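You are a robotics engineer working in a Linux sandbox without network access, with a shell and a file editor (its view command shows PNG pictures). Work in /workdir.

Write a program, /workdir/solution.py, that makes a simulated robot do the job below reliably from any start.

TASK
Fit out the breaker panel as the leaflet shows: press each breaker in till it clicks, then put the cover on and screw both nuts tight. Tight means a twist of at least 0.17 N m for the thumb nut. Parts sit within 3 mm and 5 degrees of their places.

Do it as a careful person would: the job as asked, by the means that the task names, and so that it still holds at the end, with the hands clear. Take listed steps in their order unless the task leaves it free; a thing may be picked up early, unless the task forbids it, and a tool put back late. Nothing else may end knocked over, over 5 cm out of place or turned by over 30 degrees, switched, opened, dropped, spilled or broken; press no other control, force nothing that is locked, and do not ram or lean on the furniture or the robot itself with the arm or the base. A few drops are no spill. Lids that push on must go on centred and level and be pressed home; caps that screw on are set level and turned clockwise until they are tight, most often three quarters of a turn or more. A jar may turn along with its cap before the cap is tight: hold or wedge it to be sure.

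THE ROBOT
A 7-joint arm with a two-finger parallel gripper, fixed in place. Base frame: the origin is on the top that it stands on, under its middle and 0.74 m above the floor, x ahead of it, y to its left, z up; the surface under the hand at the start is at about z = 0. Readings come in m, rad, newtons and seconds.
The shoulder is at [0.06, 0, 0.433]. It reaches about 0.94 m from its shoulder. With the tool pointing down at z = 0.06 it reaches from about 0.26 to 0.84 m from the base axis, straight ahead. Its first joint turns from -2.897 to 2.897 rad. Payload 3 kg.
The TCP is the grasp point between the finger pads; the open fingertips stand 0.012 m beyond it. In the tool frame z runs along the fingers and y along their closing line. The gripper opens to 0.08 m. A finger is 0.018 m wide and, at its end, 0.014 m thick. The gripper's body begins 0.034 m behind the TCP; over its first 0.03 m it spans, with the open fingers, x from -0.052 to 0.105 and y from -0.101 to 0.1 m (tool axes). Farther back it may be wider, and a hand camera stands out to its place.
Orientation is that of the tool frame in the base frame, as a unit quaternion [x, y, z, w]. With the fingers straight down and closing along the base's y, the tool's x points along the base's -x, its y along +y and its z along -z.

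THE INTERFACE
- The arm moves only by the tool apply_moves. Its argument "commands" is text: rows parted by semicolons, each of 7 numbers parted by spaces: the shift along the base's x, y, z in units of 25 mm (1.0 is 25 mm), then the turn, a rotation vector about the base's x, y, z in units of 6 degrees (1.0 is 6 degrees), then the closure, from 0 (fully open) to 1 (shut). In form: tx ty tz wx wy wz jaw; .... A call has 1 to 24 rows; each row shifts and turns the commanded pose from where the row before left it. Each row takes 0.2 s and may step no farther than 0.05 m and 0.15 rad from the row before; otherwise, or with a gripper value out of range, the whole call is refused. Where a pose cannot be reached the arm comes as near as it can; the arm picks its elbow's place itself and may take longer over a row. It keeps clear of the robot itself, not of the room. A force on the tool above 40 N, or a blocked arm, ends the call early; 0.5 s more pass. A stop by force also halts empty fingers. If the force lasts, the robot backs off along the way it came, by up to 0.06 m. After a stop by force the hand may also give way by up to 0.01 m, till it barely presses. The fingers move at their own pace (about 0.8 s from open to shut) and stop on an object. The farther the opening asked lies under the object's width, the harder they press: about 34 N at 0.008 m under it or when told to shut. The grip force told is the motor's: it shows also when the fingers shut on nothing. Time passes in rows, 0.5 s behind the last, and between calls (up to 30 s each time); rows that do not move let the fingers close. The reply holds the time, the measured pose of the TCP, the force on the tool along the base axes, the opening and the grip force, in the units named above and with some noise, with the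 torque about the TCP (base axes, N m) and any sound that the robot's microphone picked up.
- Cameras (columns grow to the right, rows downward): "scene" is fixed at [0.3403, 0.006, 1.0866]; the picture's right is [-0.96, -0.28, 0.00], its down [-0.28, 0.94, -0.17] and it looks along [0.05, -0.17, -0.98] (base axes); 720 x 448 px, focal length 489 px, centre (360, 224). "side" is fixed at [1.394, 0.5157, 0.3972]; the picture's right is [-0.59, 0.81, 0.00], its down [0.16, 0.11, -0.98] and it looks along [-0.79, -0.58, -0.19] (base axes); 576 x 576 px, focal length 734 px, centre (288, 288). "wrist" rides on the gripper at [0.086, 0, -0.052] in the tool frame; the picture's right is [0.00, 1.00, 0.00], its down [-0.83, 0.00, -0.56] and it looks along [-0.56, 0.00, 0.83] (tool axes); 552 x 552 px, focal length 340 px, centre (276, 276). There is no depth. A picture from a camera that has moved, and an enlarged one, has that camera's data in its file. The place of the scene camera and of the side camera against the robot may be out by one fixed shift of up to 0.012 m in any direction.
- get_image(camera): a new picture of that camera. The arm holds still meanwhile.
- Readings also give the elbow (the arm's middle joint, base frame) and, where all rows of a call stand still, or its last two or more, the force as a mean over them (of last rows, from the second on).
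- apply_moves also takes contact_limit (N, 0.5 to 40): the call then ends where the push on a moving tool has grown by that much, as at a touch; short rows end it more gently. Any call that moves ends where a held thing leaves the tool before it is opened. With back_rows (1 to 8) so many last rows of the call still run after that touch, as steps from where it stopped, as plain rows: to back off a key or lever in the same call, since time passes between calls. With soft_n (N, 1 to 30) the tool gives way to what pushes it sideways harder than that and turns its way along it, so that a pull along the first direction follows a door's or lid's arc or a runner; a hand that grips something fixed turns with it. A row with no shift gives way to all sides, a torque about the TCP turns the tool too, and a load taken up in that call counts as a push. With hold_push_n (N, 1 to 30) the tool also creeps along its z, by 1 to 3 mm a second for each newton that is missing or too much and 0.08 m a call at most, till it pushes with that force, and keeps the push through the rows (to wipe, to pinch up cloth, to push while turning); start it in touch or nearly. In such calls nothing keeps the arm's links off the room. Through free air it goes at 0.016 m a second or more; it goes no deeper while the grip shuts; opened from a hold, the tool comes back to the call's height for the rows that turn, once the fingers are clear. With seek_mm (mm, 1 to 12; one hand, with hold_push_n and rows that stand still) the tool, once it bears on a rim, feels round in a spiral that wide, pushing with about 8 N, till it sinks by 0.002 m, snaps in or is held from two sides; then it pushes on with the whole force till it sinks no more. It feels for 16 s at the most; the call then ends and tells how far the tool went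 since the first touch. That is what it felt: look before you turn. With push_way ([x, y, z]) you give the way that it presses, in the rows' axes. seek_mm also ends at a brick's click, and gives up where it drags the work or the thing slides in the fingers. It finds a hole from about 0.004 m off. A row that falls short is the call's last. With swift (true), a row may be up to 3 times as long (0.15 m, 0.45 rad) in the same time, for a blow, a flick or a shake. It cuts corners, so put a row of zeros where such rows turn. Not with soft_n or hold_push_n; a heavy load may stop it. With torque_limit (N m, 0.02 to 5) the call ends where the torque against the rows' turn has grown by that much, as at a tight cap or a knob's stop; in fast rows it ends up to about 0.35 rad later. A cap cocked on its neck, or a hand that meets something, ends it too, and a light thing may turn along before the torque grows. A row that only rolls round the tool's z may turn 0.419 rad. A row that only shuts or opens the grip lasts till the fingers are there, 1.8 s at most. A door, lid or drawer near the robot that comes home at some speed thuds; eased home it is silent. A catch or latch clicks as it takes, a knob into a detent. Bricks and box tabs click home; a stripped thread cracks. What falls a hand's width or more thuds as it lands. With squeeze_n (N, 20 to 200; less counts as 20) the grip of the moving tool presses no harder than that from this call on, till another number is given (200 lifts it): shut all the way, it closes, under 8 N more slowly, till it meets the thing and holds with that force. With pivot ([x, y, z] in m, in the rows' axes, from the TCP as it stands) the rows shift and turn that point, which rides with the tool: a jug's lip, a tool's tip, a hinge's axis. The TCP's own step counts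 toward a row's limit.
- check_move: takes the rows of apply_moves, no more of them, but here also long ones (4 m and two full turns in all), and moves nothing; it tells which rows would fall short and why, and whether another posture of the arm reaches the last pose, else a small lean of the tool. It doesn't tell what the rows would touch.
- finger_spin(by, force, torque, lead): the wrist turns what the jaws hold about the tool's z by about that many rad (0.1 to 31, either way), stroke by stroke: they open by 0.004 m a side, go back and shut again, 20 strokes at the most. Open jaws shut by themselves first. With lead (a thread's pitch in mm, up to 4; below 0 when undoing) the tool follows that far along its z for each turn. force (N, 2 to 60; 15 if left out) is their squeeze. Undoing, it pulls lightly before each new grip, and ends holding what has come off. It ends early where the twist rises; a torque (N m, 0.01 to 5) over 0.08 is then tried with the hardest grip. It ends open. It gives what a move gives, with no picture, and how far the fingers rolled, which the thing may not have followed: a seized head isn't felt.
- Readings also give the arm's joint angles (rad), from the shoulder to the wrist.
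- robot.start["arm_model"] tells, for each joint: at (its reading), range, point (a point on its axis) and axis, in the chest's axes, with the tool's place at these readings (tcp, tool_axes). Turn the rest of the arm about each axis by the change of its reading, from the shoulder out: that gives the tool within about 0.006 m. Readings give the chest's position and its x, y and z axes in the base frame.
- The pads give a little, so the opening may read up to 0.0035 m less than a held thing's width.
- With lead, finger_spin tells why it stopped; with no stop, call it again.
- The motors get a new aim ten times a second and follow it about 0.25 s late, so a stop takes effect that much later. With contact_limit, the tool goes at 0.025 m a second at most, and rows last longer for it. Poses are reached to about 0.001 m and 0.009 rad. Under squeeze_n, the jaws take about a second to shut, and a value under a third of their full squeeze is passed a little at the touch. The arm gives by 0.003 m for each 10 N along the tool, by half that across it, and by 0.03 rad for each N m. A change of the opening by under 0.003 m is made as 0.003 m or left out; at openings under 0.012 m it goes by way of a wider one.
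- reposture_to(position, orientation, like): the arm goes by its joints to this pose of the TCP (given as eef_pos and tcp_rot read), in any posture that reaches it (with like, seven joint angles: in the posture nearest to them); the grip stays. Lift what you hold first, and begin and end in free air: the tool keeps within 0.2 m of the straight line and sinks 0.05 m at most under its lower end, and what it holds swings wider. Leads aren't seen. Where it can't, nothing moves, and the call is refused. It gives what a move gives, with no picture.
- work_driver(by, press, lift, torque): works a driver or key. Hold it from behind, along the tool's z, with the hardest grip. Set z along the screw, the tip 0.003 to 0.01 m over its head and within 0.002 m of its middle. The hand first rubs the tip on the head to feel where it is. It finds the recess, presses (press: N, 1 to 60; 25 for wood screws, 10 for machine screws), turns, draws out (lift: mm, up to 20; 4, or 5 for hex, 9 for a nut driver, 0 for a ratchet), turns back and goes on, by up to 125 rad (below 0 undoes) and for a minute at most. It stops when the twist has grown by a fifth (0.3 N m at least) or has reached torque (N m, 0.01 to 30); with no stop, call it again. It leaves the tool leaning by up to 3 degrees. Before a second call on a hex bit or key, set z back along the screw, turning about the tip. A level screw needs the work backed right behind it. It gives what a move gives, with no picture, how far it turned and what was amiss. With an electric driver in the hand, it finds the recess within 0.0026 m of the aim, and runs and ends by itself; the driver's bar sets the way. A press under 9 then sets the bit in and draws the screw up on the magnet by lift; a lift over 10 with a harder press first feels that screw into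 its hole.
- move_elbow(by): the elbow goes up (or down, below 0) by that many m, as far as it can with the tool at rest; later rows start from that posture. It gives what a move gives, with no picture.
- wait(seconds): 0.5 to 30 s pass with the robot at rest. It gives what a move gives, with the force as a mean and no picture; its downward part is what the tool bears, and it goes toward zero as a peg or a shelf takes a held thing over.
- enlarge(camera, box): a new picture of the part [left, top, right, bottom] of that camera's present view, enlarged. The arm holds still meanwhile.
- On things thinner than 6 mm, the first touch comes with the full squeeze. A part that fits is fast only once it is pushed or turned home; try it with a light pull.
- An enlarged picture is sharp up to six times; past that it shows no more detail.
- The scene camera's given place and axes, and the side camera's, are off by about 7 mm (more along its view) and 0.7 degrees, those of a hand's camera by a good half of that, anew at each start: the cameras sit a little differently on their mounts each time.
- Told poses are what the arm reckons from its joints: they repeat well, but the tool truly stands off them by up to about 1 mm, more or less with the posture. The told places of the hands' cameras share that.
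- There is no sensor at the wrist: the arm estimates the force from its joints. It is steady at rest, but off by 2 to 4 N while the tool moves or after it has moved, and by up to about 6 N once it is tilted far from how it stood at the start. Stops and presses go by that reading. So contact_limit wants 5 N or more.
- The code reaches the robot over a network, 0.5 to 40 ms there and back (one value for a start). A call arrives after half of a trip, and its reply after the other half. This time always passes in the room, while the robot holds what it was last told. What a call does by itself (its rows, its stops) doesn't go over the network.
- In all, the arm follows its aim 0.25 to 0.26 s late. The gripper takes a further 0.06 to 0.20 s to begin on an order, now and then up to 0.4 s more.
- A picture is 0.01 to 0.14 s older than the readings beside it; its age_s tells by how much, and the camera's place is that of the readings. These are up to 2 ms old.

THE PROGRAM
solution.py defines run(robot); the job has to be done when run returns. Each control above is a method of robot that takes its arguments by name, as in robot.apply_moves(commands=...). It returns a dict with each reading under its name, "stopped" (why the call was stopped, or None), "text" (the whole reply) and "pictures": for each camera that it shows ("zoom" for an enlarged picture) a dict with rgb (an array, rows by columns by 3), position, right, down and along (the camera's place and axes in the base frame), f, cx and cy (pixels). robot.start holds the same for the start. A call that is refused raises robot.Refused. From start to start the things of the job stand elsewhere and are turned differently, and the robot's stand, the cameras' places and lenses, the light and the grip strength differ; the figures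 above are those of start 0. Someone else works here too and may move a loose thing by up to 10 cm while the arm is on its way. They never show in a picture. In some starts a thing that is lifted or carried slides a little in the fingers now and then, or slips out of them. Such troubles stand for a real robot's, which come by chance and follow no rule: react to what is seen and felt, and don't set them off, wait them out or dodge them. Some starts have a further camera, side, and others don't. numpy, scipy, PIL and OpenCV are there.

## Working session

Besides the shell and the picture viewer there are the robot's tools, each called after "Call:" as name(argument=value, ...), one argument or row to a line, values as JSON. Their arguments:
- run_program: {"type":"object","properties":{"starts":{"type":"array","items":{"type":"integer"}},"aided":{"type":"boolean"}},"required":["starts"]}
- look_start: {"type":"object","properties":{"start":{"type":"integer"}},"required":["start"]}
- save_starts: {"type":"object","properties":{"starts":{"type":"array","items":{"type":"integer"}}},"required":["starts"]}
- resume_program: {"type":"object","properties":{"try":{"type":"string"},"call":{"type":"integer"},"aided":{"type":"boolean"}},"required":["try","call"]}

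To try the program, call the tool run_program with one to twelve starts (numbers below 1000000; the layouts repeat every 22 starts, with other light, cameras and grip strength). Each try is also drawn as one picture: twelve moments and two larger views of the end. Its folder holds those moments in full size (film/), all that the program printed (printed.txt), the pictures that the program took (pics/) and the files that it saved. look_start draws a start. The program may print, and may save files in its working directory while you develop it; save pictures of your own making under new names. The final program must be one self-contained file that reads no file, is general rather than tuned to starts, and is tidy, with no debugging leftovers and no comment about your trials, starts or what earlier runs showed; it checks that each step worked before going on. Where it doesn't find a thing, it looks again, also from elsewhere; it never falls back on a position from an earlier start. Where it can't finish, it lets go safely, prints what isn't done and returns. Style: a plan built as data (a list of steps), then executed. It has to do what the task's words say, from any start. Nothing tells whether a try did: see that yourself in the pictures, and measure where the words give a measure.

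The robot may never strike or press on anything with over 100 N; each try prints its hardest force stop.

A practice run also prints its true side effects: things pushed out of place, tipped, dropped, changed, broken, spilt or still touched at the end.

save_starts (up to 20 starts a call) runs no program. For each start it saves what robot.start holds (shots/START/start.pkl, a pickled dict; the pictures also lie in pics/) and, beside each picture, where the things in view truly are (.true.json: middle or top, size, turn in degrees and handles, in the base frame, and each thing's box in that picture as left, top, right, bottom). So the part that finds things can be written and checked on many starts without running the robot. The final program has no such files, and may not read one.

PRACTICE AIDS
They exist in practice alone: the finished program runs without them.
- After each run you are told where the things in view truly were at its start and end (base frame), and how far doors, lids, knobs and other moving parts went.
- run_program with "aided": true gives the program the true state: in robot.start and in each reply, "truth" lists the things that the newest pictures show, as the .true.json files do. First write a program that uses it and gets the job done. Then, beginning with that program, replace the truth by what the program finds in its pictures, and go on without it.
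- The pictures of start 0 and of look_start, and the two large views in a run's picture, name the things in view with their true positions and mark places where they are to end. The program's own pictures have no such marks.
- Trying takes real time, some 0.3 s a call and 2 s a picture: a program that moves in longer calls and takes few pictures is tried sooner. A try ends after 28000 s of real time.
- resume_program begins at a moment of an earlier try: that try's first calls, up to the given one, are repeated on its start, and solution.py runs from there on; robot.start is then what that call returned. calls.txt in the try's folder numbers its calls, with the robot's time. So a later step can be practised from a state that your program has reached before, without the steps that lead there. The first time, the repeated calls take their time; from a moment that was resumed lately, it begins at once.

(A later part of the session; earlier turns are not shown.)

```bash
cd /workdir && cat src/m_carry.py src/n_fit.py src/z_run.py
```

```text
# ---------------------------------------------------------------- taking and setting down

def posture_near(hand, tool, joints):
    return hand.arm.solve(tool, joints, 30, 0)[0][0]


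def in_fingers(view, shape, expected, downs):
    """A held part's pose in a view told in the tool's frame; it may have turned and slid in one of these directions."""

    def tried(start, slack, reach):
        return fit([view], shape, start, slack * np.repeat([MM, DEG], 3), reach=reach, pivot=np.zeros(3))

    def merit(result):
        slid, turned = apart(result.pose @ inverse(expected), np.eye(4))
        return (result.support - 0.4) * result.points ** 0.5 * (1 - 8 * slid - 0.6 * turned)

    kept = tried(expected, np.array([2, 0.5, 2, 1, 2, 1]), 1.7 * MM)
    if kept.support > 0.85:
        return kept
    slides = {tuple(np.round(down[::2] * length / 2) * 2 * MM) for down in downs for length in (-2, 0, 4, 8, 12, 17, 22)}
    moved = max((tried(shift(x, 0, z) @ turn(Y, angle * DEG) @ expected, np.array([4, 0.7, 4, 1.5, 5, 1.5]), 3 * MM)
                 for x, z in slides for angle in (-14, -7, 0, 7, 14)), key=merit)
    dbg('  slid?', kept.support, moved.support, mm(moved.pose @ inverse(expected))) if merit(moved) > merit(kept) + 1 else None
    return moved if merit(moved) > merit(kept) + 1 else kept


def regard_load(hand):
    """Look at what is held and bring its place in the fingers up to date."""
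    view, load = hand.look(), hand.load
    found = in_fingers(view.within(hand.pose), load.part.shape, load.pose, (-hand.pose[2, :3], -load.taken.tool[2, :3]))
    dbg('  in hand v', _count[0], found.support, found.points, mm(found.pose @ inverse(load.pose)), 'gap', hand.gap, hand.force)
    if found.support < 0.45:
        raise Trouble(f"the {load.part.kind} part can't be made out between the fingers")
    load.pose = found.pose
    return view


def way_up(hand, bench):
    """The shift, straight up if it may be, that takes the held part clear of its neighbours and the table's edge."""
    load, obstacles = hand.load, bench.obstacles(hand.load.part)
    slants = [np.zeros(2)] + [slope * np.array([np.cos(angle), np.sin(angle)]) for slope in (0.3, 0.7) for angle in np.arange(8) * np.pi / 4]
    choice = []
    for slant in slants:
        shifts = np.array([shift(*slant * rise, rise) for rise in np.arange(5, 125, 5) * MM])
        room = np.minimum(obstacles.clearance(shifts @ hand.pose, load.part.shape.hull, load.pose),
                          obstacles.clearance(shifts @ hand.pose, PALM + fingers(hand.gap)))
        end = min(np.flatnonzero((room > LOAD_ROOM) & (shifts[:, 2, 3] > LIFT - MM)), default=len(shifts) - 1)
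        least, depth = room[:end + 1].min(), bench.depth(carry(shifts[end], load.part.middle))
        merit = min(least, -1 * MM) - 2 * MM * np.linalg.norm(slant) + 0.06 * min(depth, 0.1) * (least > 2 * MM)
        choice.append((merit, shifts[end]))
    return best_of(choice)[1]


def still_there(hand, bench, part):
    """Whether a picture from here shows the part; its edges alone will do if it has just been rechecked."""
    view, rechecked = hand.look(), part.rechecked
    part.rechecked = False
    if rechecked and fit([view], part.shape, part.pose, leeway(2 * MM, 1 * DEG, 1 * MM), bench.blinds(part), 2 * MM).support > 0.4:
        return True
    observe(hand, bench, view)
    dbg('  hover v', _count[0], False) if part.seen < bench.pictures else None
    return part.seen == bench.pictures and not (part.kind == "nut" and upside_down([view], part.pose, bench.blinds(part)))


def pick(hand, bench, part, hold):
    """Take and lift the part, unless a look from close by shows that the hold no longer suits."""
    grip = hold.grip
    dbg('pick', part.kind, 'w', grip.width, 'lean', np.arccos(min(1, -hold.tool[2, 2])) / DEG, 'cost', hold.cost, 'play', grip.play, 'roll', hold.roll, 'at', part.middle, 'astray' * part.astray)
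    hand.open(grip.opening)
    hand.travel(posture_near(hand, hold.tool @ shift(z=-HOVER), hold.joints), bench.obstacles())
    if not still_there(hand, bench, part):
        look_again(hand, bench, part)
        return False
    dbg('  hover v', _count[0], part.seen == bench.pictures, part.quality, mm(inverse(hold.pose) @ part.pose))
    tool = replace(hold, pose=part.pose).tool
    if not near(part.pose, hold.pose, 4 * MM, 5 * DEG) or bench.obstacles(part, table=False).clearance(tool, grip.hand)[0] < 0:
        return False
    hand.move(tool @ shift(z=-HOVER))
    bench.misses.append(hold.tool)
    if hand.move(tool, 5 * MM, contact_limit=10):
        hand.move(tool @ shift(z=-HOVER))
        raise Lost(part, "was not reached, as the hand met something")
    hand.shut()
    dbg('  shut', hand.gap, hand.reply['gripper_force'], hand.force, mm(inverse(tool) @ hand.pose))
    if not -4 * MM < hand.gap - grip.width < 2 * MM + 25 * MM * abs(hold.roll):
        hand.open(grip.opening)
        hand.move(tool @ shift(z=-HOVER))
        raise Lost(part, "is not between the fingers")
    hand.load = Load(part, inverse(grip.pose), Hold(grip, part.pose, hold.cost, hand.joints))
    if part.kind == "cover" and not bench.cover_rest:
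        bench.cover_rest = [(part.pose, [COVER_REST])]
    lift = way_up(hand, bench)
    dbg('  lift', lift[:3, 3]) if lift[2, 3] > 0.051 or lift[0, 3] or lift[1, 3] else None
    if hand.move(lift @ tool, stride=8 * MM):
        hand.open(grip.opening)
        raise Lost(part, "does not come up")
    bench.misses.clear()
    regard_load(hand)
    return True


def let_go(hand):
    load = hand.load
    hand.ease()
    load.part.pose = hand.pose @ load.pose
    hand.open(load.taken.grip.opening)


def put(hand, bench, hold):
    """Set the held part down."""
    part, taken = hand.load.part, hand.load.taken.pose
    hand.travel(posture_near(hand, shift(z=LIFT) @ hold.tool, hold.joints), bench.obstacles(part), bench.depth)
    with suppress(Trouble):
        regard_load(hand)
    tool = hold.pose @ inverse(hand.load.pose)
    hand.move(shift(z=LIFT) @ tool)
    if hand.lower(shift(z=5 * MM) @ tool, 4 * MM) > 6 * MM:
        bench.bumps.append((levelled(hold.pose), [box(-30, 30, -30, 30, 0, 50)]))
        raise Trouble(f"something is in the way of setting the {part.kind} part down")
    hand.move(shift(z=-2.5 * MM) @ tool, 1.5 * MM, contact_limit=5)
    dbg('  put', (hand.pose - tool)[:3, 3] / MM, hand.force)
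    let_go(hand)
    part.pose, part.astray = hold.pose, part.astray and hold.pose is taken
    hand.move(hand.pose @ shift(z=-HOVER))
    if part.astray or part.kind == "nut" and hold.pose[2, 2] < 0.99:
        look_again(hand, bench, part)
        return
    observe(hand, bench, hand.look())
    dbg('  stands v', _count[0], part.seen == bench.pictures, part.quality, mm(inverse(hold.pose) @ part.pose))


def put_back(hand, bench):
    """Set the held part on a free spot if it can stand there in this grip, or else where it came from."""
    part, taken = hand.load.part, hand.load.taken
    plan = part.kind != "cover" and best_set_down(hand.arm, bench, part, [taken], rests(part.kind)[0], fitting_grips(part.kind))
    put(hand, bench, plan[1] if plan else taken)


def drag(hand, bench, part):
    """Draw a part that offers no grip to a roomier place, with the shut fingertips pressed on it."""
    plan = next(filter(None, (plan_drag(hand.arm, bench, part, manner) for manner in MANNERS[:3])), None)
    bench.misses.clear()
    if not plan:
        raise Lost(part, "offers no grip within reach")
    touch, way = plan
    dbg('drag', part.kind, part.middle, way[:3, 3], 'lean', np.arccos(min(1, -touch.tool[2, 2])) / DEG)
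    hand.open(0)
    hand.travel(posture_near(hand, shift(z=LIFT) @ touch.tool, touch.joints), bench.obstacles())
    if abs(hand.lower(shift(z=-6 * MM) @ touch.tool, 3 * MM) - 6 * MM) < 5 * MM:
        dbg('  touched', (hand.pose - touch.tool)[:3, 3] / MM, hand.force)
        hand.move(way @ hand.pose, 2 * MM, hold_push_n=8)
        dbg('  dragged', (hand.pose - way @ touch.tool)[:3, 3] / MM, hand.force)
    hand.move(shift(z=LIFT) @ hand.pose)
    look_again(hand, bench, part)


def fetch(hand, bench, kind, seat):
    """Get a part of this kind into the hand, held so that it can go into its seat."""
    choice, place = grips_for_seat(hand.arm, bench, kind, seat), carry(bench.panel, seat[:3, 3])
    dbg('grips for seat', [round(grip.cost, 2) for grip in choice[:6]], len(choice))
    if not choice:
        raise Trouble("its place is out of reach")
    take_stock(hand, bench)
    for _ in range(12):
        if not bench.loose(kind):
            raise Trouble(f"no loose {kind} part was found")
        intruders = bench.intruders()
        parts = sorted(intruders or bench.loose(kind), key=lambda part: np.linalg.norm(part.middle - place))
        if parts[0].kind == kind:
            move = next_move(hand.arm, bench, [part for part in parts if part.kind == kind], choice)
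        else:
            move = clear_away(hand.arm, bench, [(parts[0], None)])
        if move is None:
            drag(hand, bench, parts[0])
            continue
        part, hold, set_down = move
        if pick(hand, bench, part, hold):
            if set_down is None:
                return part
            put(hand, bench, set_down)
    raise Trouble(f"the {kind} part could not be taken up")


# ---------------------------------------------------------------- fitting the parts

TWIST = 0.32      # N m asked of a thumb nut; it counts as tight from about half of that


def go_over(hand, bench, seats, held, rise):
    """Bring the tool, which holds a part at that pose, over the seat that suits the arm best; gives that seat."""
    obstacles = bench.obstacles(hand.load and hand.load.part)
    tools = np.array([bench.panel @ seat @ inverse(held) for seat in seats])
    joints, strain = hand.arm.postures(tools, obstacles, onward=[shift(z=rise) @ tools])
    best = np.argmin(strain + 0.2 * np.abs(joints[:, 6] - hand.joints[6]))
    if not np.isfinite(strain[best]):
        raise Trouble("its place is out of reach in this grip")
    hand.travel(posture_near(hand, shift(z=rise) @ tools[best], joints[best]), obstacles, bench.depth)
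    bench.sighted = bench.panel
    return seats[best]


def line_up(hand, bench, seat, rise):
    """Bring the held part over its seat, by a fresh picture of it and the panel; gives the tool's pose at the seat."""
    view, part = regard_load(hand), hand.load.part
    blinds = [*bench.blinds(part)[2:], (hand.pose @ hand.load.pose, part.shape.solids)]
    found = fit([view], PANEL, bench.panel, leeway(1.5 * MM, 0.15 * DEG, 0.6 * MM, 0.05 * DEG), blinds, 2 * MM)
    dbg('  panel', found.support, found.points, mm(inverse(bench.panel) @ found.pose))
    if found.support > 0.8 and found.points > 100:
        bench.sighted = found.pose
    tool = bench.sighted @ seat @ inverse(hand.load.pose)
    hand.lower(shift(z=rise) @ tool, 5 * MM)
    return tool


def height_over(hand, tool):
    return hand.pose[2, 3] - tool[2, 3]


def sits(part, goal):
    """Whether a part is within 3 mm of its place all over."""
    hull = part.shape.hull
    outline = [(0, 0, 0), (0, 0, 0.04)] if part.kind == "nut" else corners([np.min(hull, (0, 1)), np.max(hull, (0, 1))])
    return np.linalg.norm(carry(part.pose, outline) - carry(goal, outline), axis=1).max() < 3 * MM


def seen_seated(views, bench, part, goal):
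    """Whether the pictures show the part in its place."""
    blinds, spin = bench.blinds(part), 1e-3 if part.kind == "nut" else 3 * DEG
    slack = leeway(3 * MM, spin, 5 * MM, spin)
    free, exact = search(views, part.shape, goal, slack, blinds, (4,)), fit(views, part.shape, goal, slack / 6, blinds, 2 * MM)
    dbg('after', part.kind, 'v', _count[0], free.support, free.points, mm(inverse(goal) @ free.pose), 'exact', exact.support, mm(inverse(goal) @ exact.pose))
    found = exact if exact.support > free.support - 0.08 else free
    return found.support > 0.5 and sits(replace(part, pose=found.pose), goal)


def confirm(hand, bench, part, seat):
    """Rise with open fingers and make sure, from there or else from several sides, that the part sits in its place."""
    part.pose = goal = bench.panel @ seat
    hand.move(shift(z=HOVER) @ hand.pose, contact_limit=10)
    views = [hand.look()]
    while not seen_seated(views, bench, part, goal):
        view = len(views) < 3 and go_and_look(hand, bench, part.middle, 0.3 if part.kind == "cover" else 0.2, unlike=views)
        if not view:
            raise Lost(part, "is not seen to sit in its place")
        views.append(view)
    part.fitted = True


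def press_in(hand, bench, seat):
    """Lower the held breaker beside its neighbour and press it onto its stab; tells whether it clicked."""
    clicks = hand.clicks
    tool = line_up(hand, bench, seat @ shift(1.2 * MM * (seat[0, 3] < 3 * PITCH)), 80 * MM)
    if hand.lower(shift(z=16 * MM) @ tool, 5 * MM) > 3 * MM:
        return False
    tool = line_up(hand, bench, seat, 13 * MM)
    hand.move(shift(z=-1 * MM) @ tool, 3 * MM, contact_limit=8)
    dbg('  touch', height_over(hand, tool) / MM, hand.force)
    for _ in range(14):
        if hand.clicks > clicks or height_over(hand, tool) > 4 * MM and hand.force[2] > 10:
            break
        if hand.send([np.r_[-1.5 * MM * Z, 0, 0, 0], np.zeros(6)]):
            break
    dbg('  pressed', hand.clicks > clicks, height_over(hand, tool) / MM, hand.force)
    return hand.clicks > clicks


def fit_breaker(hand, bench, colour, seat):
    part = fetch(hand, bench, colour, seat)
    go_over(hand, bench, [seat], hand.load.pose, 95 * MM)
    for aside in (0, 0.6 * MM, -0.6 * MM):
        if press_in(hand, bench, seat @ shift(aside)):
            let_go(hand)
            return confirm(hand, bench, part, seat)
        hand.move(shift(z=80 * MM) @ bench.panel @ seat @ inverse(hand.load.pose), 8 * MM)
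    raise Trouble("the breaker did not click in")


def fit_cover(hand, bench, seat):
    """Lower the cover over the studs and the breakers onto the rim, a little to one side wherever it catches."""
    part = bench.part_in(seat)
    if part and sits(part, bench.panel @ seat):
        part.pose, part.fitted = bench.panel @ seat, True
        return
    part = fetch(hand, bench, "cover", seat)
    go_over(hand, bench, [seat], hand.load.pose, 38 * MM)
    line_up(hand, bench, seat, 26 * MM)
    for x, y in ((0, 0), (0, 0), (0, 1), (1, 0), (-1, 0), (0, -1), (1, 1), (-1, 1), (1, -1), (-1, -1), (0, 0)):
        tool = line_up(hand, bench, seat @ shift(x * MM, y * MM), 18 * MM)
        hand.move(shift(z=5 * MM) @ tool, 1 * MM, contact_limit=5)
        dbg('  lowered', x, y, height_over(hand, tool) / MM, hand.force)
        if height_over(hand, tool) < 8 * MM:
            break
        hand.move(shift(z=7 * MM) @ hand.pose, 3 * MM)
    hand.lower(shift(z=-2 * MM) @ tool, 1.5 * MM)
    dbg('  laid', height_over(hand, tool) / MM, hand.force)
    let_go(hand)
    confirm(hand, bench, part, seat)


def all_round(seat):
    return [seat @ turn(Z, yaw * DEG) for yaw in range(0, 360, 30)]


def start_nut(hand, bench, seat):
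    """Set a nut on the tip of its stud, and keep hold of it."""
    nut = fetch(hand, bench, "nut", seat)
    seat = go_over(hand, bench, all_round(seat), hand.load.pose, 38 * MM)
    line_up(hand, bench, seat, 20 * MM)
    for _ in range(3):
        tool = line_up(hand, bench, seat, 15 * MM)
        hand.move(shift(z=-2 * MM) @ tool, 1.5 * MM, contact_limit=5)
        dbg('  nut touch', height_over(hand, tool) / MM, hand.force, mm(inverse(tool) @ hand.pose))
        if height_over(hand, tool) > 9 * MM:
            hand.send([np.zeros(6)] * 3, hold_push_n=6, seek_mm=3)
            dbg('  nut sought', height_over(hand, tool) / MM, hand.force, mm(inverse(tool) @ hand.pose))
        if height_over(hand, tool) < 9 * MM:
            nut.pose, nut.fitted, hand.load = bench.panel @ seat, True, None
            return nut
        hand.move(shift(z=10 * MM) @ hand.pose, 3 * MM)
    raise Trouble("the nut does not go onto its stud")


def spin(hand, **options):
    """Turn a nut clockwise; tells whether its twist rose to the torque asked."""
    stopped = hand.note(hand.robot.finger_spin(lead=1, **options))
    hand.closure = 1 - hand.gap / FULL_GAP
    return "twist" in (stopped or "")


def close_in(hand, stud):
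    """Set the open fingers square round the nut on a stud; gives the nut's height on it, or None if it isn't seen."""
    height = np.clip(height_over(hand, stud) - NUT_GRIP, 0, 5 * MM)
    found = search([hand.look()], NUT, stud @ shift(z=height), leeway(1 * MM, 1e-3, 6 * MM), (), (3,))
    dbg('  nut at', _count[0], found.support, mm(inverse(stud) @ found.pose))
    if found.support < 0.6 or np.linalg.norm((found.pose - stud)[:2, 3]) > 3 * MM:
        return None
    hand.lower(flat(*found.pose[:2, 3], heading(-hand.pose[:3, 0]), found.pose[2, 3] + NUT_GRIP) @ DOWN, 4 * MM)
    return found.pose[2, 3] - stud[2, 3]


def fit_nut(hand, bench, seat):
    """Run a nut down its stud and twist it tight."""
    nut = bench.part_in(seat)
    if nut:
        nut.fitted = True
        hand.open(2 * NUT_RADIUS + 12 * MM)
        go_over(hand, bench, all_round(seat), inverse(shift(z=NUT_GRIP) @ DOWN), 55 * MM)
        if close_in(hand, bench.panel @ seat) is None:
            raise Lost(nut, "is not on its stud")
    nut = nut or start_nut(hand, bench, seat)
    for _ in range(9):
        stiff = spin(hand, by=12, force=20, torque=0.1)
        height = close_in(hand, bench.panel @ seat)
        if height is None:
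            raise Trouble("the nut is not seen on its stud")
        if (stiff or height < 0.8 * MM) and spin(hand, by=3, force=60, torque=TWIST):
            if height > 2.5 * MM:
                raise Trouble("the nut jams before it is down")
            return confirm(hand, bench, nut, seat)
    raise Trouble("the nut does not get tight")


# ---------------------------------------------------------------- the plan

@dataclass
class Step:
    name: str
    action: callable
    details: tuple = ()


def slots(*numbers):
    """The seat of a breaker in these slots, in the panel's frame."""
    return shift((np.mean(numbers) - 4.5) * PITCH, 0, TRAY_Z)


def stud_foot(side):
    return shift(*np.array(STUDS[side]) * MM, RIM_Z + PLATE)


PLAN = [
    Step("finding the panel and the parts", survey),
    Step("the red breaker in slots 1 and 2", fit_breaker, ("red", slots(1, 2))),
    Step("the green breaker in slot 3", fit_breaker, ("green", slots(3))),
    Step("the blue breaker in slot 4", fit_breaker, ("blue", slots(4))),
    Step("the green breaker in slot 5", fit_breaker, ("green", slots(5))),
    Step("the yellow breaker in slots 6 and 7", fit_breaker, ("yellow", slots(6, 7))),
    Step("the blue breaker in slot 8", fit_breaker, ("blue", slots(8))),
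    Step("the cover", fit_cover, (shift(z=RIM_Z),)),
    Step("the front nut", fit_nut, (stud_foot("front"),)),
    Step("the back nut", fit_nut, (stud_foot("back"),)),
]
ATTEMPTS = 14      # for each step


def withdraw(hand, bench):
    """Rise clear of the panel and the parts."""
    if hand.pose[2, 3] < bench.level + 0.13:
        hand.move(shift(z=min(0.1, bench.level + 0.17 - hand.pose[2, 3])) @ hand.pose, 5 * MM, contact_limit=12)


def set_down_here(hand, bench):
    """Lower whatever the shut fingers hold till it bears on something, and let go."""
    hand.lower(shift(z=bench.level + TIP + 3 * MM - hand.pose[2, 3]) @ hand.pose, 3 * MM)
    hand.ease()
    hand.open(hand.gap + 10 * MM)


def recover(hand, bench, trouble):
    """Get clear, put down what is held, and look for what is lost."""
    hand.send([np.zeros(6)] * 4)
    if not hand.load and hand.closure == 1 and hand.gap > 2 * MM:
        set_down_here(hand, bench)
    withdraw(hand, bench)
    if hand.load:
        put_back(hand, bench)
    if isinstance(trouble, Lost):
        look_again(hand, bench, trouble.part)


def carry_out(hand, bench, step):
    """Do one step, starting it afresh after each trouble; tells whether it is done."""
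    trouble = None
    for _ in range(ATTEMPTS):
        try:
            if trouble:
                recover(hand, bench, trouble)
            step.action(hand, bench, *step.details)
            return True
        except Exception as error:
            print(f"Trouble with {step.name}: {error}.")
            dbg('!', __import__('traceback').format_exc()) if not isinstance(error, Trouble) else None
            trouble = error
    return False


def leave(hand, bench):
    """Leave nothing in the fingers, and the hand clear of the work."""
    with suppress(Exception):
        recover(hand, bench, None)
    with suppress(Exception):
        if hand.load:
            set_down_here(hand, bench)
    with suppress(Exception):
        withdraw(hand, bench)


def run(robot):
    hand, bench, to_do = Hand(robot), Bench(), list(PLAN)
    while to_do and carry_out(hand, bench, to_do[0]):
        to_do.pop(0)
    leave(hand, bench)
    print(f"Not done: {', '.join(step.name for step in to_do)}." if to_do else "Done: the panel is fitted out.")
```

```bash
cd /workdir && cat src/g_grips.py src/h_parts.py
```

```text
# ---------------------------------------------------------------- grips

@dataclass
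class Grip:
    pose: np.ndarray     # of the tool, in the part's frame
    width: float
    cost: float = 0.0
    play: float = 14 * MM

    @property
    def opening(self):
        return min(self.width + self.play, FULL_GAP)

    @property
    def hand(self):
        return PALM + fingers(self.width, self.opening)


def pinches(shape, solid, axis, middle, step, turns=10, penalty=0.0, room=1.4 * MM):
    """Grips on the two faces of a box across one axis, with the pads well on them and the hand clear of the part."""
    others = [k for k in range(3) if k != axis]
    centre, width = solid.mean(0), solid[1, axis] - solid[0, axis]
    ticks = [centre[k] + step * np.arange(-n, n + 1) for k in others
             for n in [int(((solid[1, k] - solid[0, k]) / 2 + 3 * MM) / step)]]
    places = np.tile(centre, (len(ticks[0]) * len(ticks[1]), 1))
    places[:, others] = list(product(*ticks))
    closing, first = np.eye(3)[axis], np.eye(3)[others[0]]
    axes = [np.array([np.cross(side * closing, along), side * closing, along]).T for side in (-1, 1)
            for along in (turn(closing, angle * DEG)[:3, :3] @ first for angle in range(0, 360, turns))]
    poses = np.array([frame(place, each) for place in places for each in axes])
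    pad = np.array([(x, 0, z) for x in np.linspace(-7.5, 7.5, 6) for z in np.linspace(-6, 10, 6)]) * MM
    spots = np.einsum("nij,kj->nki", poses[:, :3, :3], pad) + poses[:, None, :3, 3]
    share = ((spots > solid[0]) & (spots < solid[1])).all(2).mean(1)
    lever = np.linalg.norm((poses[:, :3, 3] - middle)[:, others], axis=1)
    cost = penalty + 1.5 * (1 - share) + 15 * lever
    keep = np.flatnonzero(share >= 0.4)
    hand = PALM + fingers(width + 2 * room + 0.2 * MM, Grip(np.eye(4), width).opening)
    keep = keep[Obstacles([(np.eye(4), shape.hull)]).clearance(poses[keep], hand) > room]
    return [Grip(poses[k], width, cost[k]) for k in keep]


@cache
def grips(kind, fine=False):
    """All ways to hold a loose part of this kind; a breaker's lie closer together if fine is set."""
    if kind == "nut":
        leans = [side * lean for lean in (*range(5, 31, 5), *range(40, 150, 10), *range(150, 181, 5)) for side in (-1, 1)]
        return [Grip(shift(z=9 * MM) @ turn(Z, yaw * DEG) @ turn(Y, lean * DEG) @ shift(z=back * MM) @ DOWN, 2 * NUT_RADIUS,
                     min(lean ** 2 / 600, 2) + 0.1 * (back - 5.5) + 0.5 * (back > 11))
                for yaw, lean, back in product(range(0, 360, 10), [0, *leans], (5.5, 7.5, 10, 12))]
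    if kind == "cover":
        handle, middle = COVER.solids[-1], np.array([0, HANDLE_Y, 0.012])
        return [grip for axis in (0, 1) for grip in pinches(COVER, handle, axis, middle, 2.5 * MM, 10, 1 - axis, 3 * MM)]
    shape, middle = BREAKERS[kind], np.array([0, 0, 0.03])
    half = shape.solids[0][1, 0] / MM
    turns = 5 if fine else 15
    found = pinches(shape, box(-half, half, -22, 22, 52, 65), 1, middle, 2.5 * MM, min(turns, 10))
    found += pinches(shape, box(-half, half, -38, 38, 3, 51), 1, middle, 6 * MM, turns, 1.5)
    found += pinches(shape, box(-half, half, -38, 38, 3, 52), 0, middle, 10 * MM, 15, 0.3)
    for y0, y1, top in ((-36, -22, 52), (22, 36, 52), (-22, -3, 65), (5, 22, 65)):
        found += pinches(shape, box(-half, half, y0, y1, 0, top), 2, middle, 4 * MM, turns, 0.3)
    return found


# ---------------------------------------------------------------- finding and following the loose parts

@cache
def skin(kind):
    """Points on a part's surface, their normals scaled by area, and which of them are coloured."""
    if kind == "nut":
        ways = np.array([(np.cos(angle), np.sin(angle), 0) for angle in np.arange(16) * np.pi / 8])
        bands = [(6.5, 14, 11 * Z), (10, 14, 15 * Z), (12.1, 11.5, 24 * ways), (12.1, 6.5, 24 * ways),
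                 (10, 4, -20 * Z), (5, 0, -6 * Z), (6.5, 2, 10 * ways)]
        points = np.concatenate([ways * radius + z * Z for radius, z, _ in bands])
        normals = np.concatenate([normal + 0 * ways for _, _, normal in bands])
        return points * MM, normals * MM ** 2, np.ones(len(points), bool)
    if kind == "cover":
        pieces = [(box(*STICKER, 2, 2.1), 7 * MM, True), (box(-121, 40, -80, -24, 2, 2.1), 18 * MM, False),
                  (box(-121, 121, 24, 80, 2, 2.1), 18 * MM, False)]
    else:
        pieces = zip(SHAPES[kind].solids, (11 * MM, 6 * MM), (False, True))
    points, normals, coloured = [], [], []
    for solid, step, colour in pieces:
        counts = np.maximum(np.round((solid[1] - solid[0]) / step), 1)
        cell = (solid[1] - solid[0]) / counts
        for axis, side in [(2, 1)] if kind == "cover" else product(range(3), (0, 1)):
            ticks = [[solid[side, k]] if k == axis else solid[0, k] + (np.arange(counts[k]) + 0.5) * cell[k] for k in range(3)]
            for point in product(*ticks):
                points.append(point)
                normals.append(np.eye(3)[axis] * (2 * side - 1) * cell.prod() / cell[axis])
                coloured.append(colour)
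    return np.array(points), np.array(normals), np.array(coloured)


@cache
def rests(kind):
    """The poses in which a part may be let go on the table, with its middle over the origin; upright comes first.

    Near the table the hand can't turn a nut by a full quarter turn, so the nut falls the last bit by itself.
    """
    if kind in POLES:
        turns = [(np.eye(4), 0)] + [(turn(axis, angle * DEG), 0) for axis in (Y, X) for angle in (-90, 90)]
    else:
        ways = (0, 0), (25, 0), (30, 9), (30, 18), (105, 0), (100, 9), (100, 18), (180, 0)
        turns = [(turn(Y, angle * DEG), fall * MM) for angle, fall in ways]
    shape = SHAPES[kind]
    points = np.concatenate([corners(solid) for solid in shape.hull])
    return [shift(*-carry(each, shape.middle)[:2], fall - carry(each, points)[:, 2].min()) @ each for each, fall in turns]


def colour_cast(views, panel):
    """The tint that the camera gives to the panel's grey walls and tray."""
    points = carry(panel, [(x, y, z) for x in np.linspace(-0.09, 0.09, 9) for y, z in
                           ((-0.02, TRAY_Z), (0, TRAY_Z), (-0.0781, 0.04), (-0.0749, 0.04), (0.0749, 0.04), (0.0781, 0.04))])
    tints = [view.read(view.tint, view.project(points))[view.shows(points, [(panel, PANEL.solids)])] for view in views]
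    return np.median(np.concatenate(tints), 0) * [0, 1, 1]


def exposure(view, kind, poses, blinds):
    """For each pose: the pixels of the part's skin points, the areas that they show, and those with nothing in the way."""
    points, normals, _ = skin(kind)
    spots = np.einsum("nij,kj->nki", poses[:, :3, :3], points) + poses[:, None, :3, 3]
    eyes = np.einsum("nji,nj->ni", poses[:, :3, :3], view.eye - poses[:, :3, 3])[:, None] + 0 * points
    depths = np.maximum((spots - view.eye) @ view.pose[:3, 2], 0.01)
    free = np.maximum(((eyes - points) * normals).sum(2), 0) * view.focal ** 2 / depths ** 3
    facing = free > 0
    free[facing] *= ~hidden(np.broadcast_to(points, eyes.shape)[facing], eyes[facing], SHAPES[kind].solids[:3])
    shown = free.copy()
    shown[free > 0] *= view.shows(spots[free > 0], blinds)
    return view.project(spots), shown, free


def likeness(view, kind, poses, blinds, sliver=3):
    """For each pose: how well the picture's colours suit the part, its share in sight, and its coloured area.

    A colour of which fewer pixels should show than a sliver has gets the benefit of the doubt.
    """
    pixels, shown, free = exposure(view, kind, poses, blinds)
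    coloured = skin(kind)[2]
    shares = [((view.read(view.colours[name], pixels) * shown)[:, which].sum(1) + sliver) / (shown[:, which].sum(1) + sliver)
              for name, which in ((kind, coloured), ("body", ~coloured)) if which.any()]
    return np.min(shares, 0), shown.sum(1) / (free.sum(1) + 1e-9), shown[:, coloured].sum(1)


def right_way_round(views, kind, pose, blinds):
    """A breaker's pose or its half turn, whichever suits its rivets, screws and toggle windows; and how clearly."""
    half, poles = SHAPES[kind].solids[0][1, 0] / MM, (np.arange(POLES[kind]) - (POLES[kind] - 1) / 2) * PITCH / MM
    marks = [((x, y, 44), (1, 1, 0)) for x in (-half, half) for y in (27, -12)]
    marks += [((x + aside, -30 + along, 52.5), (0.25, 0, 0)) for x in poles for aside, along in product((-1.8, 1.8), repeat=2)]
    marks += [((x + aside, 9.5, 65), (-0.3, 0, 0)) for x in poles for aside in (-2, 2)]
    points, weights = np.array([mark[0] for mark in marks]) * MM, np.array([mark[1] for mark in marks])
    here, there, evidence = carry(pose, points), carry(pose, points * [1, -1, 1]), 0
    for view in views:
        seen = np.logical_and(*(view.shows(spots, [(pose, SHAPES[kind].solids), *blinds]) for spots in (here, there)))
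        evidence += ((view.read(view.tint, view.project(here)) - view.read(view.tint, view.project(there))) * weights)[seen].sum()
    return (pose if evidence >= 0 else pose @ turn(Z, np.pi)), abs(evidence)


def upside_down(views, pose, blinds):
    """Whether a nut's collar is on the other side than at this pose."""
    slack = leeway(2 * MM, 2 * DEG, 2 * MM, 2 * DEG)
    fits = [fit(views, NUT, each, slack, blinds, 2 * MM) for each in (pose, pose @ NUT_FLIP)]
    kept, flipped = (found.points * (found.support - 0.5) for found in fits)
    dbg('    collar', kept, flipped)
    return flipped > kept


def best_of(results):
    """The best of some pairs of a merit and a pose."""
    return max(results, key=lambda result: result[0], default=(0.0, None))


def refine(view, kind, area, pose, blinds):
    """A part's pose fitted to the picture, with a merit from its edges, its colours and the size of its blob."""
    slack = leeway(0.01, 0.25 if kind in POLES else 1e-3, 1 * MM)
    found = fit([view], SHAPES[kind], pose, slack, blinds, 5 * MM)
    if kind in POLES:
        other, clearness = right_way_round([view], kind, found.pose, blinds)
        found = fit([view], SHAPES[kind], other if clearness > 0.3 else found.pose, slack, blinds, 2 * MM)
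    (suits,), (share,), (size,) = likeness(view, kind, found.pose[None], blinds)
    merit = found.support * suits * min(size / area, area / (size + 1e-9)) ** 0.5 * ramp(share, 0.1, 0.4)
    if kind == "nut":
        hole, *face = view.read(view.tint, view.project(carry(found.pose, [(0, 0, NUT_HEIGHT), *skin(kind)[0][:16]])))[:, LIGHT]
        merit *= ramp(np.median(face) - hole, 0, 0.25) * ramp(size / area, 0.55, 0.8)
    return merit, found.pose


def explain(view, kind, blob, level, blinds):
    """The part of this kind, resting on that level, that best explains a blob of its colour, with its merit."""
    centre, area = blob
    points, _, coloured = skin(kind)
    ways = product(rests(kind)[::2], range(0, 360, 10)) if kind in POLES else [(rests(kind)[0], 0)]
    poses = np.array([shift(z=level) @ turn(Z, yaw * DEG) @ rest for rest, yaw in ways])
    anchors = poses[:, :3, :3] @ points[coloured].mean(0) + poses[:, :3, 3]
    aims = view.on_level(np.tile(centre, (len(poses), 1)), anchors[:, 2:])
    poses[:, :3, 3] += aims - anchors
    for _ in range(2):
        pixels, shown, free = exposure(view, kind, poses, blinds)
        weights = (shown + 1e-3 * free + 1e-9)[:, coloured, None]
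        poses[:, :3, 3] += aims - view.on_level((pixels[:, coloured] * weights).sum(1) / weights.sum(1), anchors[:, 2:])
    suits, _, expected = likeness(view, kind, poses, blinds)
    score = suits * np.minimum(expected / area, area / (expected + 1e-9)) ** 0.5
    best = 0.0, poses[0]
    for k in np.argsort(-score)[:6]:
        if score[k] > max(0.5, score.max() - 0.2) and best[0] < 0.75:
            best = best_of([best, refine(view, kind, area, poses[k], blinds)])
    return best


def blobs(view, kind):
    """Middles and areas of the patches of this kind's colour that are about as big as a breaker's cap or a nut."""
    bridge = max(3, int(2 * MM * view.scale(view.on_level(view.size / 2, 0.02))) | 1)
    mask = cv2.morphologyEx((view.colours[kind] > 0.5).astype(np.uint8), cv2.MORPH_CLOSE, np.ones((bridge, bridge), np.uint8))
    _, _, stats, centres = cv2.connectedComponentsWithStats(mask)
    found = [(centre + 0.5, area) for centre, area in zip(centres[1:], stats[1:, cv2.CC_STAT_AREA]) if area > 30]
    return [(centre, area) for centre, area in found
            if 100 < area / (MM * view.scale(view.on_level(centre, 0.02))) ** 2 < 8000]


@dataclass
class Sight:
    """One view of something coloured."""
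    view: View
    blob: tuple


def crossing(sights):
    """The point nearest to the sight lines, and the farthest that one of them passes from it."""
    eyes = np.array([sight.view.eye for sight in sights])
    ways = np.array([unit(sight.view.on_level(sight.blob[0], -1) - sight.view.eye) for sight in sights])
    across = np.eye(3) - ways[:, :, None] * ways[:, None]
    point = np.linalg.solve(across.sum(0) + 1e-9 * np.eye(3), np.einsum("nij,nj->i", across, eyes))
    return point, np.linalg.norm(np.einsum("nij,nj->ni", across, point - eyes), axis=1).max()


def groupings(sights):
    """The sets of sights, from different views, that may show one and the same thing; the largest first."""
    groups = []
    for count in (3, 2):
        for group in combinations(sights, count):
            apart_views = len({id(sight.view) for sight in group}) == count
            known = any(all(any(sight is other for other in larger) for sight in group) for larger in groups)
            if apart_views and not known and crossing(group)[1] < 10 * MM:
                groups.append(group)
    return groups


def centred(sights, kind, poses, blinds):
    """The poses shifted so that their colour shows where the blobs are, and how well they then explain these."""
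    coloured, point = skin(kind)[2], crossing(sights)[0]
    slopes = np.hstack([(sight.view.project(point + MM * np.eye(3)) - sight.view.project(point)) / MM for sight in sights])
    misses = []
    for sight in sights:
        pixels, shown, free = exposure(sight.view, kind, poses, blinds)
        weights = (shown + 1e-3 * free + 1e-9)[:, coloured, None]
        misses.append(sight.blob[0] - (pixels[:, coloured] * weights).sum(1) / weights.sum(1))
    poses = poses.copy()
    poses[:, :3, 3] += np.hstack(misses) @ np.linalg.pinv(slopes)
    return poses, suiting(sights, kind, poses, blinds)


def suiting(sights, kind, poses, blinds):
    """For each pose, how well it explains the colours and the sizes of the blobs."""
    scores = []
    for sight in sights:
        suits, _, expected = likeness(sight.view, kind, poses, blinds)
        scores.append(suits * np.minimum(expected / sight.blob[1], sight.blob[1] / (expected + 1e-9)) ** 0.5)
    return np.mean(scores, 0)


def distinct(poses, scores, angle, count):
    """The best of the poses, no two of them turned alike."""
    chosen = []
    for pose in poses[np.argsort(-scores)[:40 * count]]:
        if len(chosen) < count and all(apart(pose, other)[1] > angle for other in chosen):
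            chosen.append(pose)
    return np.array(chosen)


def swung(pose, pivot, swing):
    """The pose turned by a rotation vector about one of its own points."""
    return nudged(pose @ shift(*pivot), np.r_[0, 0, 0, swing]) @ shift(*-pivot)


def swing_to_level(kind, pose):
    """The least turn that lays a part on one of its faces."""
    up = max((side * axis for axis in pose[:3, :3].T[2 * (kind not in POLES):] for side in (-1, 1)), key=lambda axis: axis[2])
    return np.cross(up, Z) / np.sinc(np.arccos(min(up[2], 1)) / np.pi)


def tumbled(views, sights, kind, blinds):
    """The pose, however the part lies, that best explains blobs seen from several sides, with its merit."""
    points, _, coloured = skin(kind)
    spot, random = points[coloured].mean(0), np.random.default_rng(0)
    poses = np.array([frame(crossing(sights)[0], axes) @ shift(*-spot) for axes in Rotation.random(2000, random).as_matrix()])
    for spread in (9 * DEG, 4 * DEG, 2 * DEG):
        poses, scores = centred(sights, kind, poses, blinds)
        poses = np.array([swung(pose, spot, swing) for pose in distinct(poses, scores, 20 * DEG, 24)
                          for swing in [np.zeros(3), *random.normal(0, spread, (20, 3))]])
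    poses, scores = centred(sights, kind, poses, blinds)
    if scores.max() < 0.5:
        return 0.0, poses[0]

    def tried(pose):
        slack = leeway(10 * MM, 8 * DEG, 10 * MM, 8 * DEG)
        found = fit(views, SHAPES[kind], pose, slack, blinds, (10 if kind == "cover" else 3) * MM)
        if kind in POLES:
            found = fit(views, SHAPES[kind], right_way_round(views, kind, found.pose, blinds)[0], slack, blinds, 2 * MM)
        return found.support * suiting(sights, kind, found.pose[None], blinds)[0], found.pose

    starts = list(distinct(poses, scores, 20 * DEG, 16))
    starts += [swung(pose, spot, swing) for pose in starts for swing in [swing_to_level(kind, pose)] if swing @ swing < 0.15]
    results = [tried(pose) for pose in starts]
    for spread in (5 * DEG, 3 * DEG, 2 * DEG):
        merit, pose = best_of(results)
        results += [tried(swung(pose, spot, swing)) for swing in random.normal(0, spread, (8 * (merit < 0.7), 3))]
    merit, pose = best_of(results)
    dbg('    tumbled', scores.max(), sorted([round(float(result[0]), 2) for result in results])[::-1][:8])
    if kind == "nut" and upside_down(views, pose, blinds):
        pose = pose @ NUT_FLIP
    return merit, settled(views, kind, pose, blinds)


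def settled(views, kind, pose, blinds):
    """The pose fitted once more; it is made level if the pictures agree with that."""
    shape = SHAPES[kind]
    free = fit(views, shape, pose, leeway(5 * MM, 4 * DEG, 5 * MM, 4 * DEG), blinds, 2 * MM)
    swing = swing_to_level(kind, free.pose)
    if np.linalg.norm(swing) > (15 if kind == "nut" else 1 if kind == "cover" else 5) * DEG:
        return free.pose
    level = fit(views, shape, swung(free.pose, shape.middle, swing), leeway(5 * MM, 4 * DEG, 5 * MM, 0.05 * DEG), blinds, 2 * MM)
    return level.pose if level.support > free.support - 0.08 else free.pose
```

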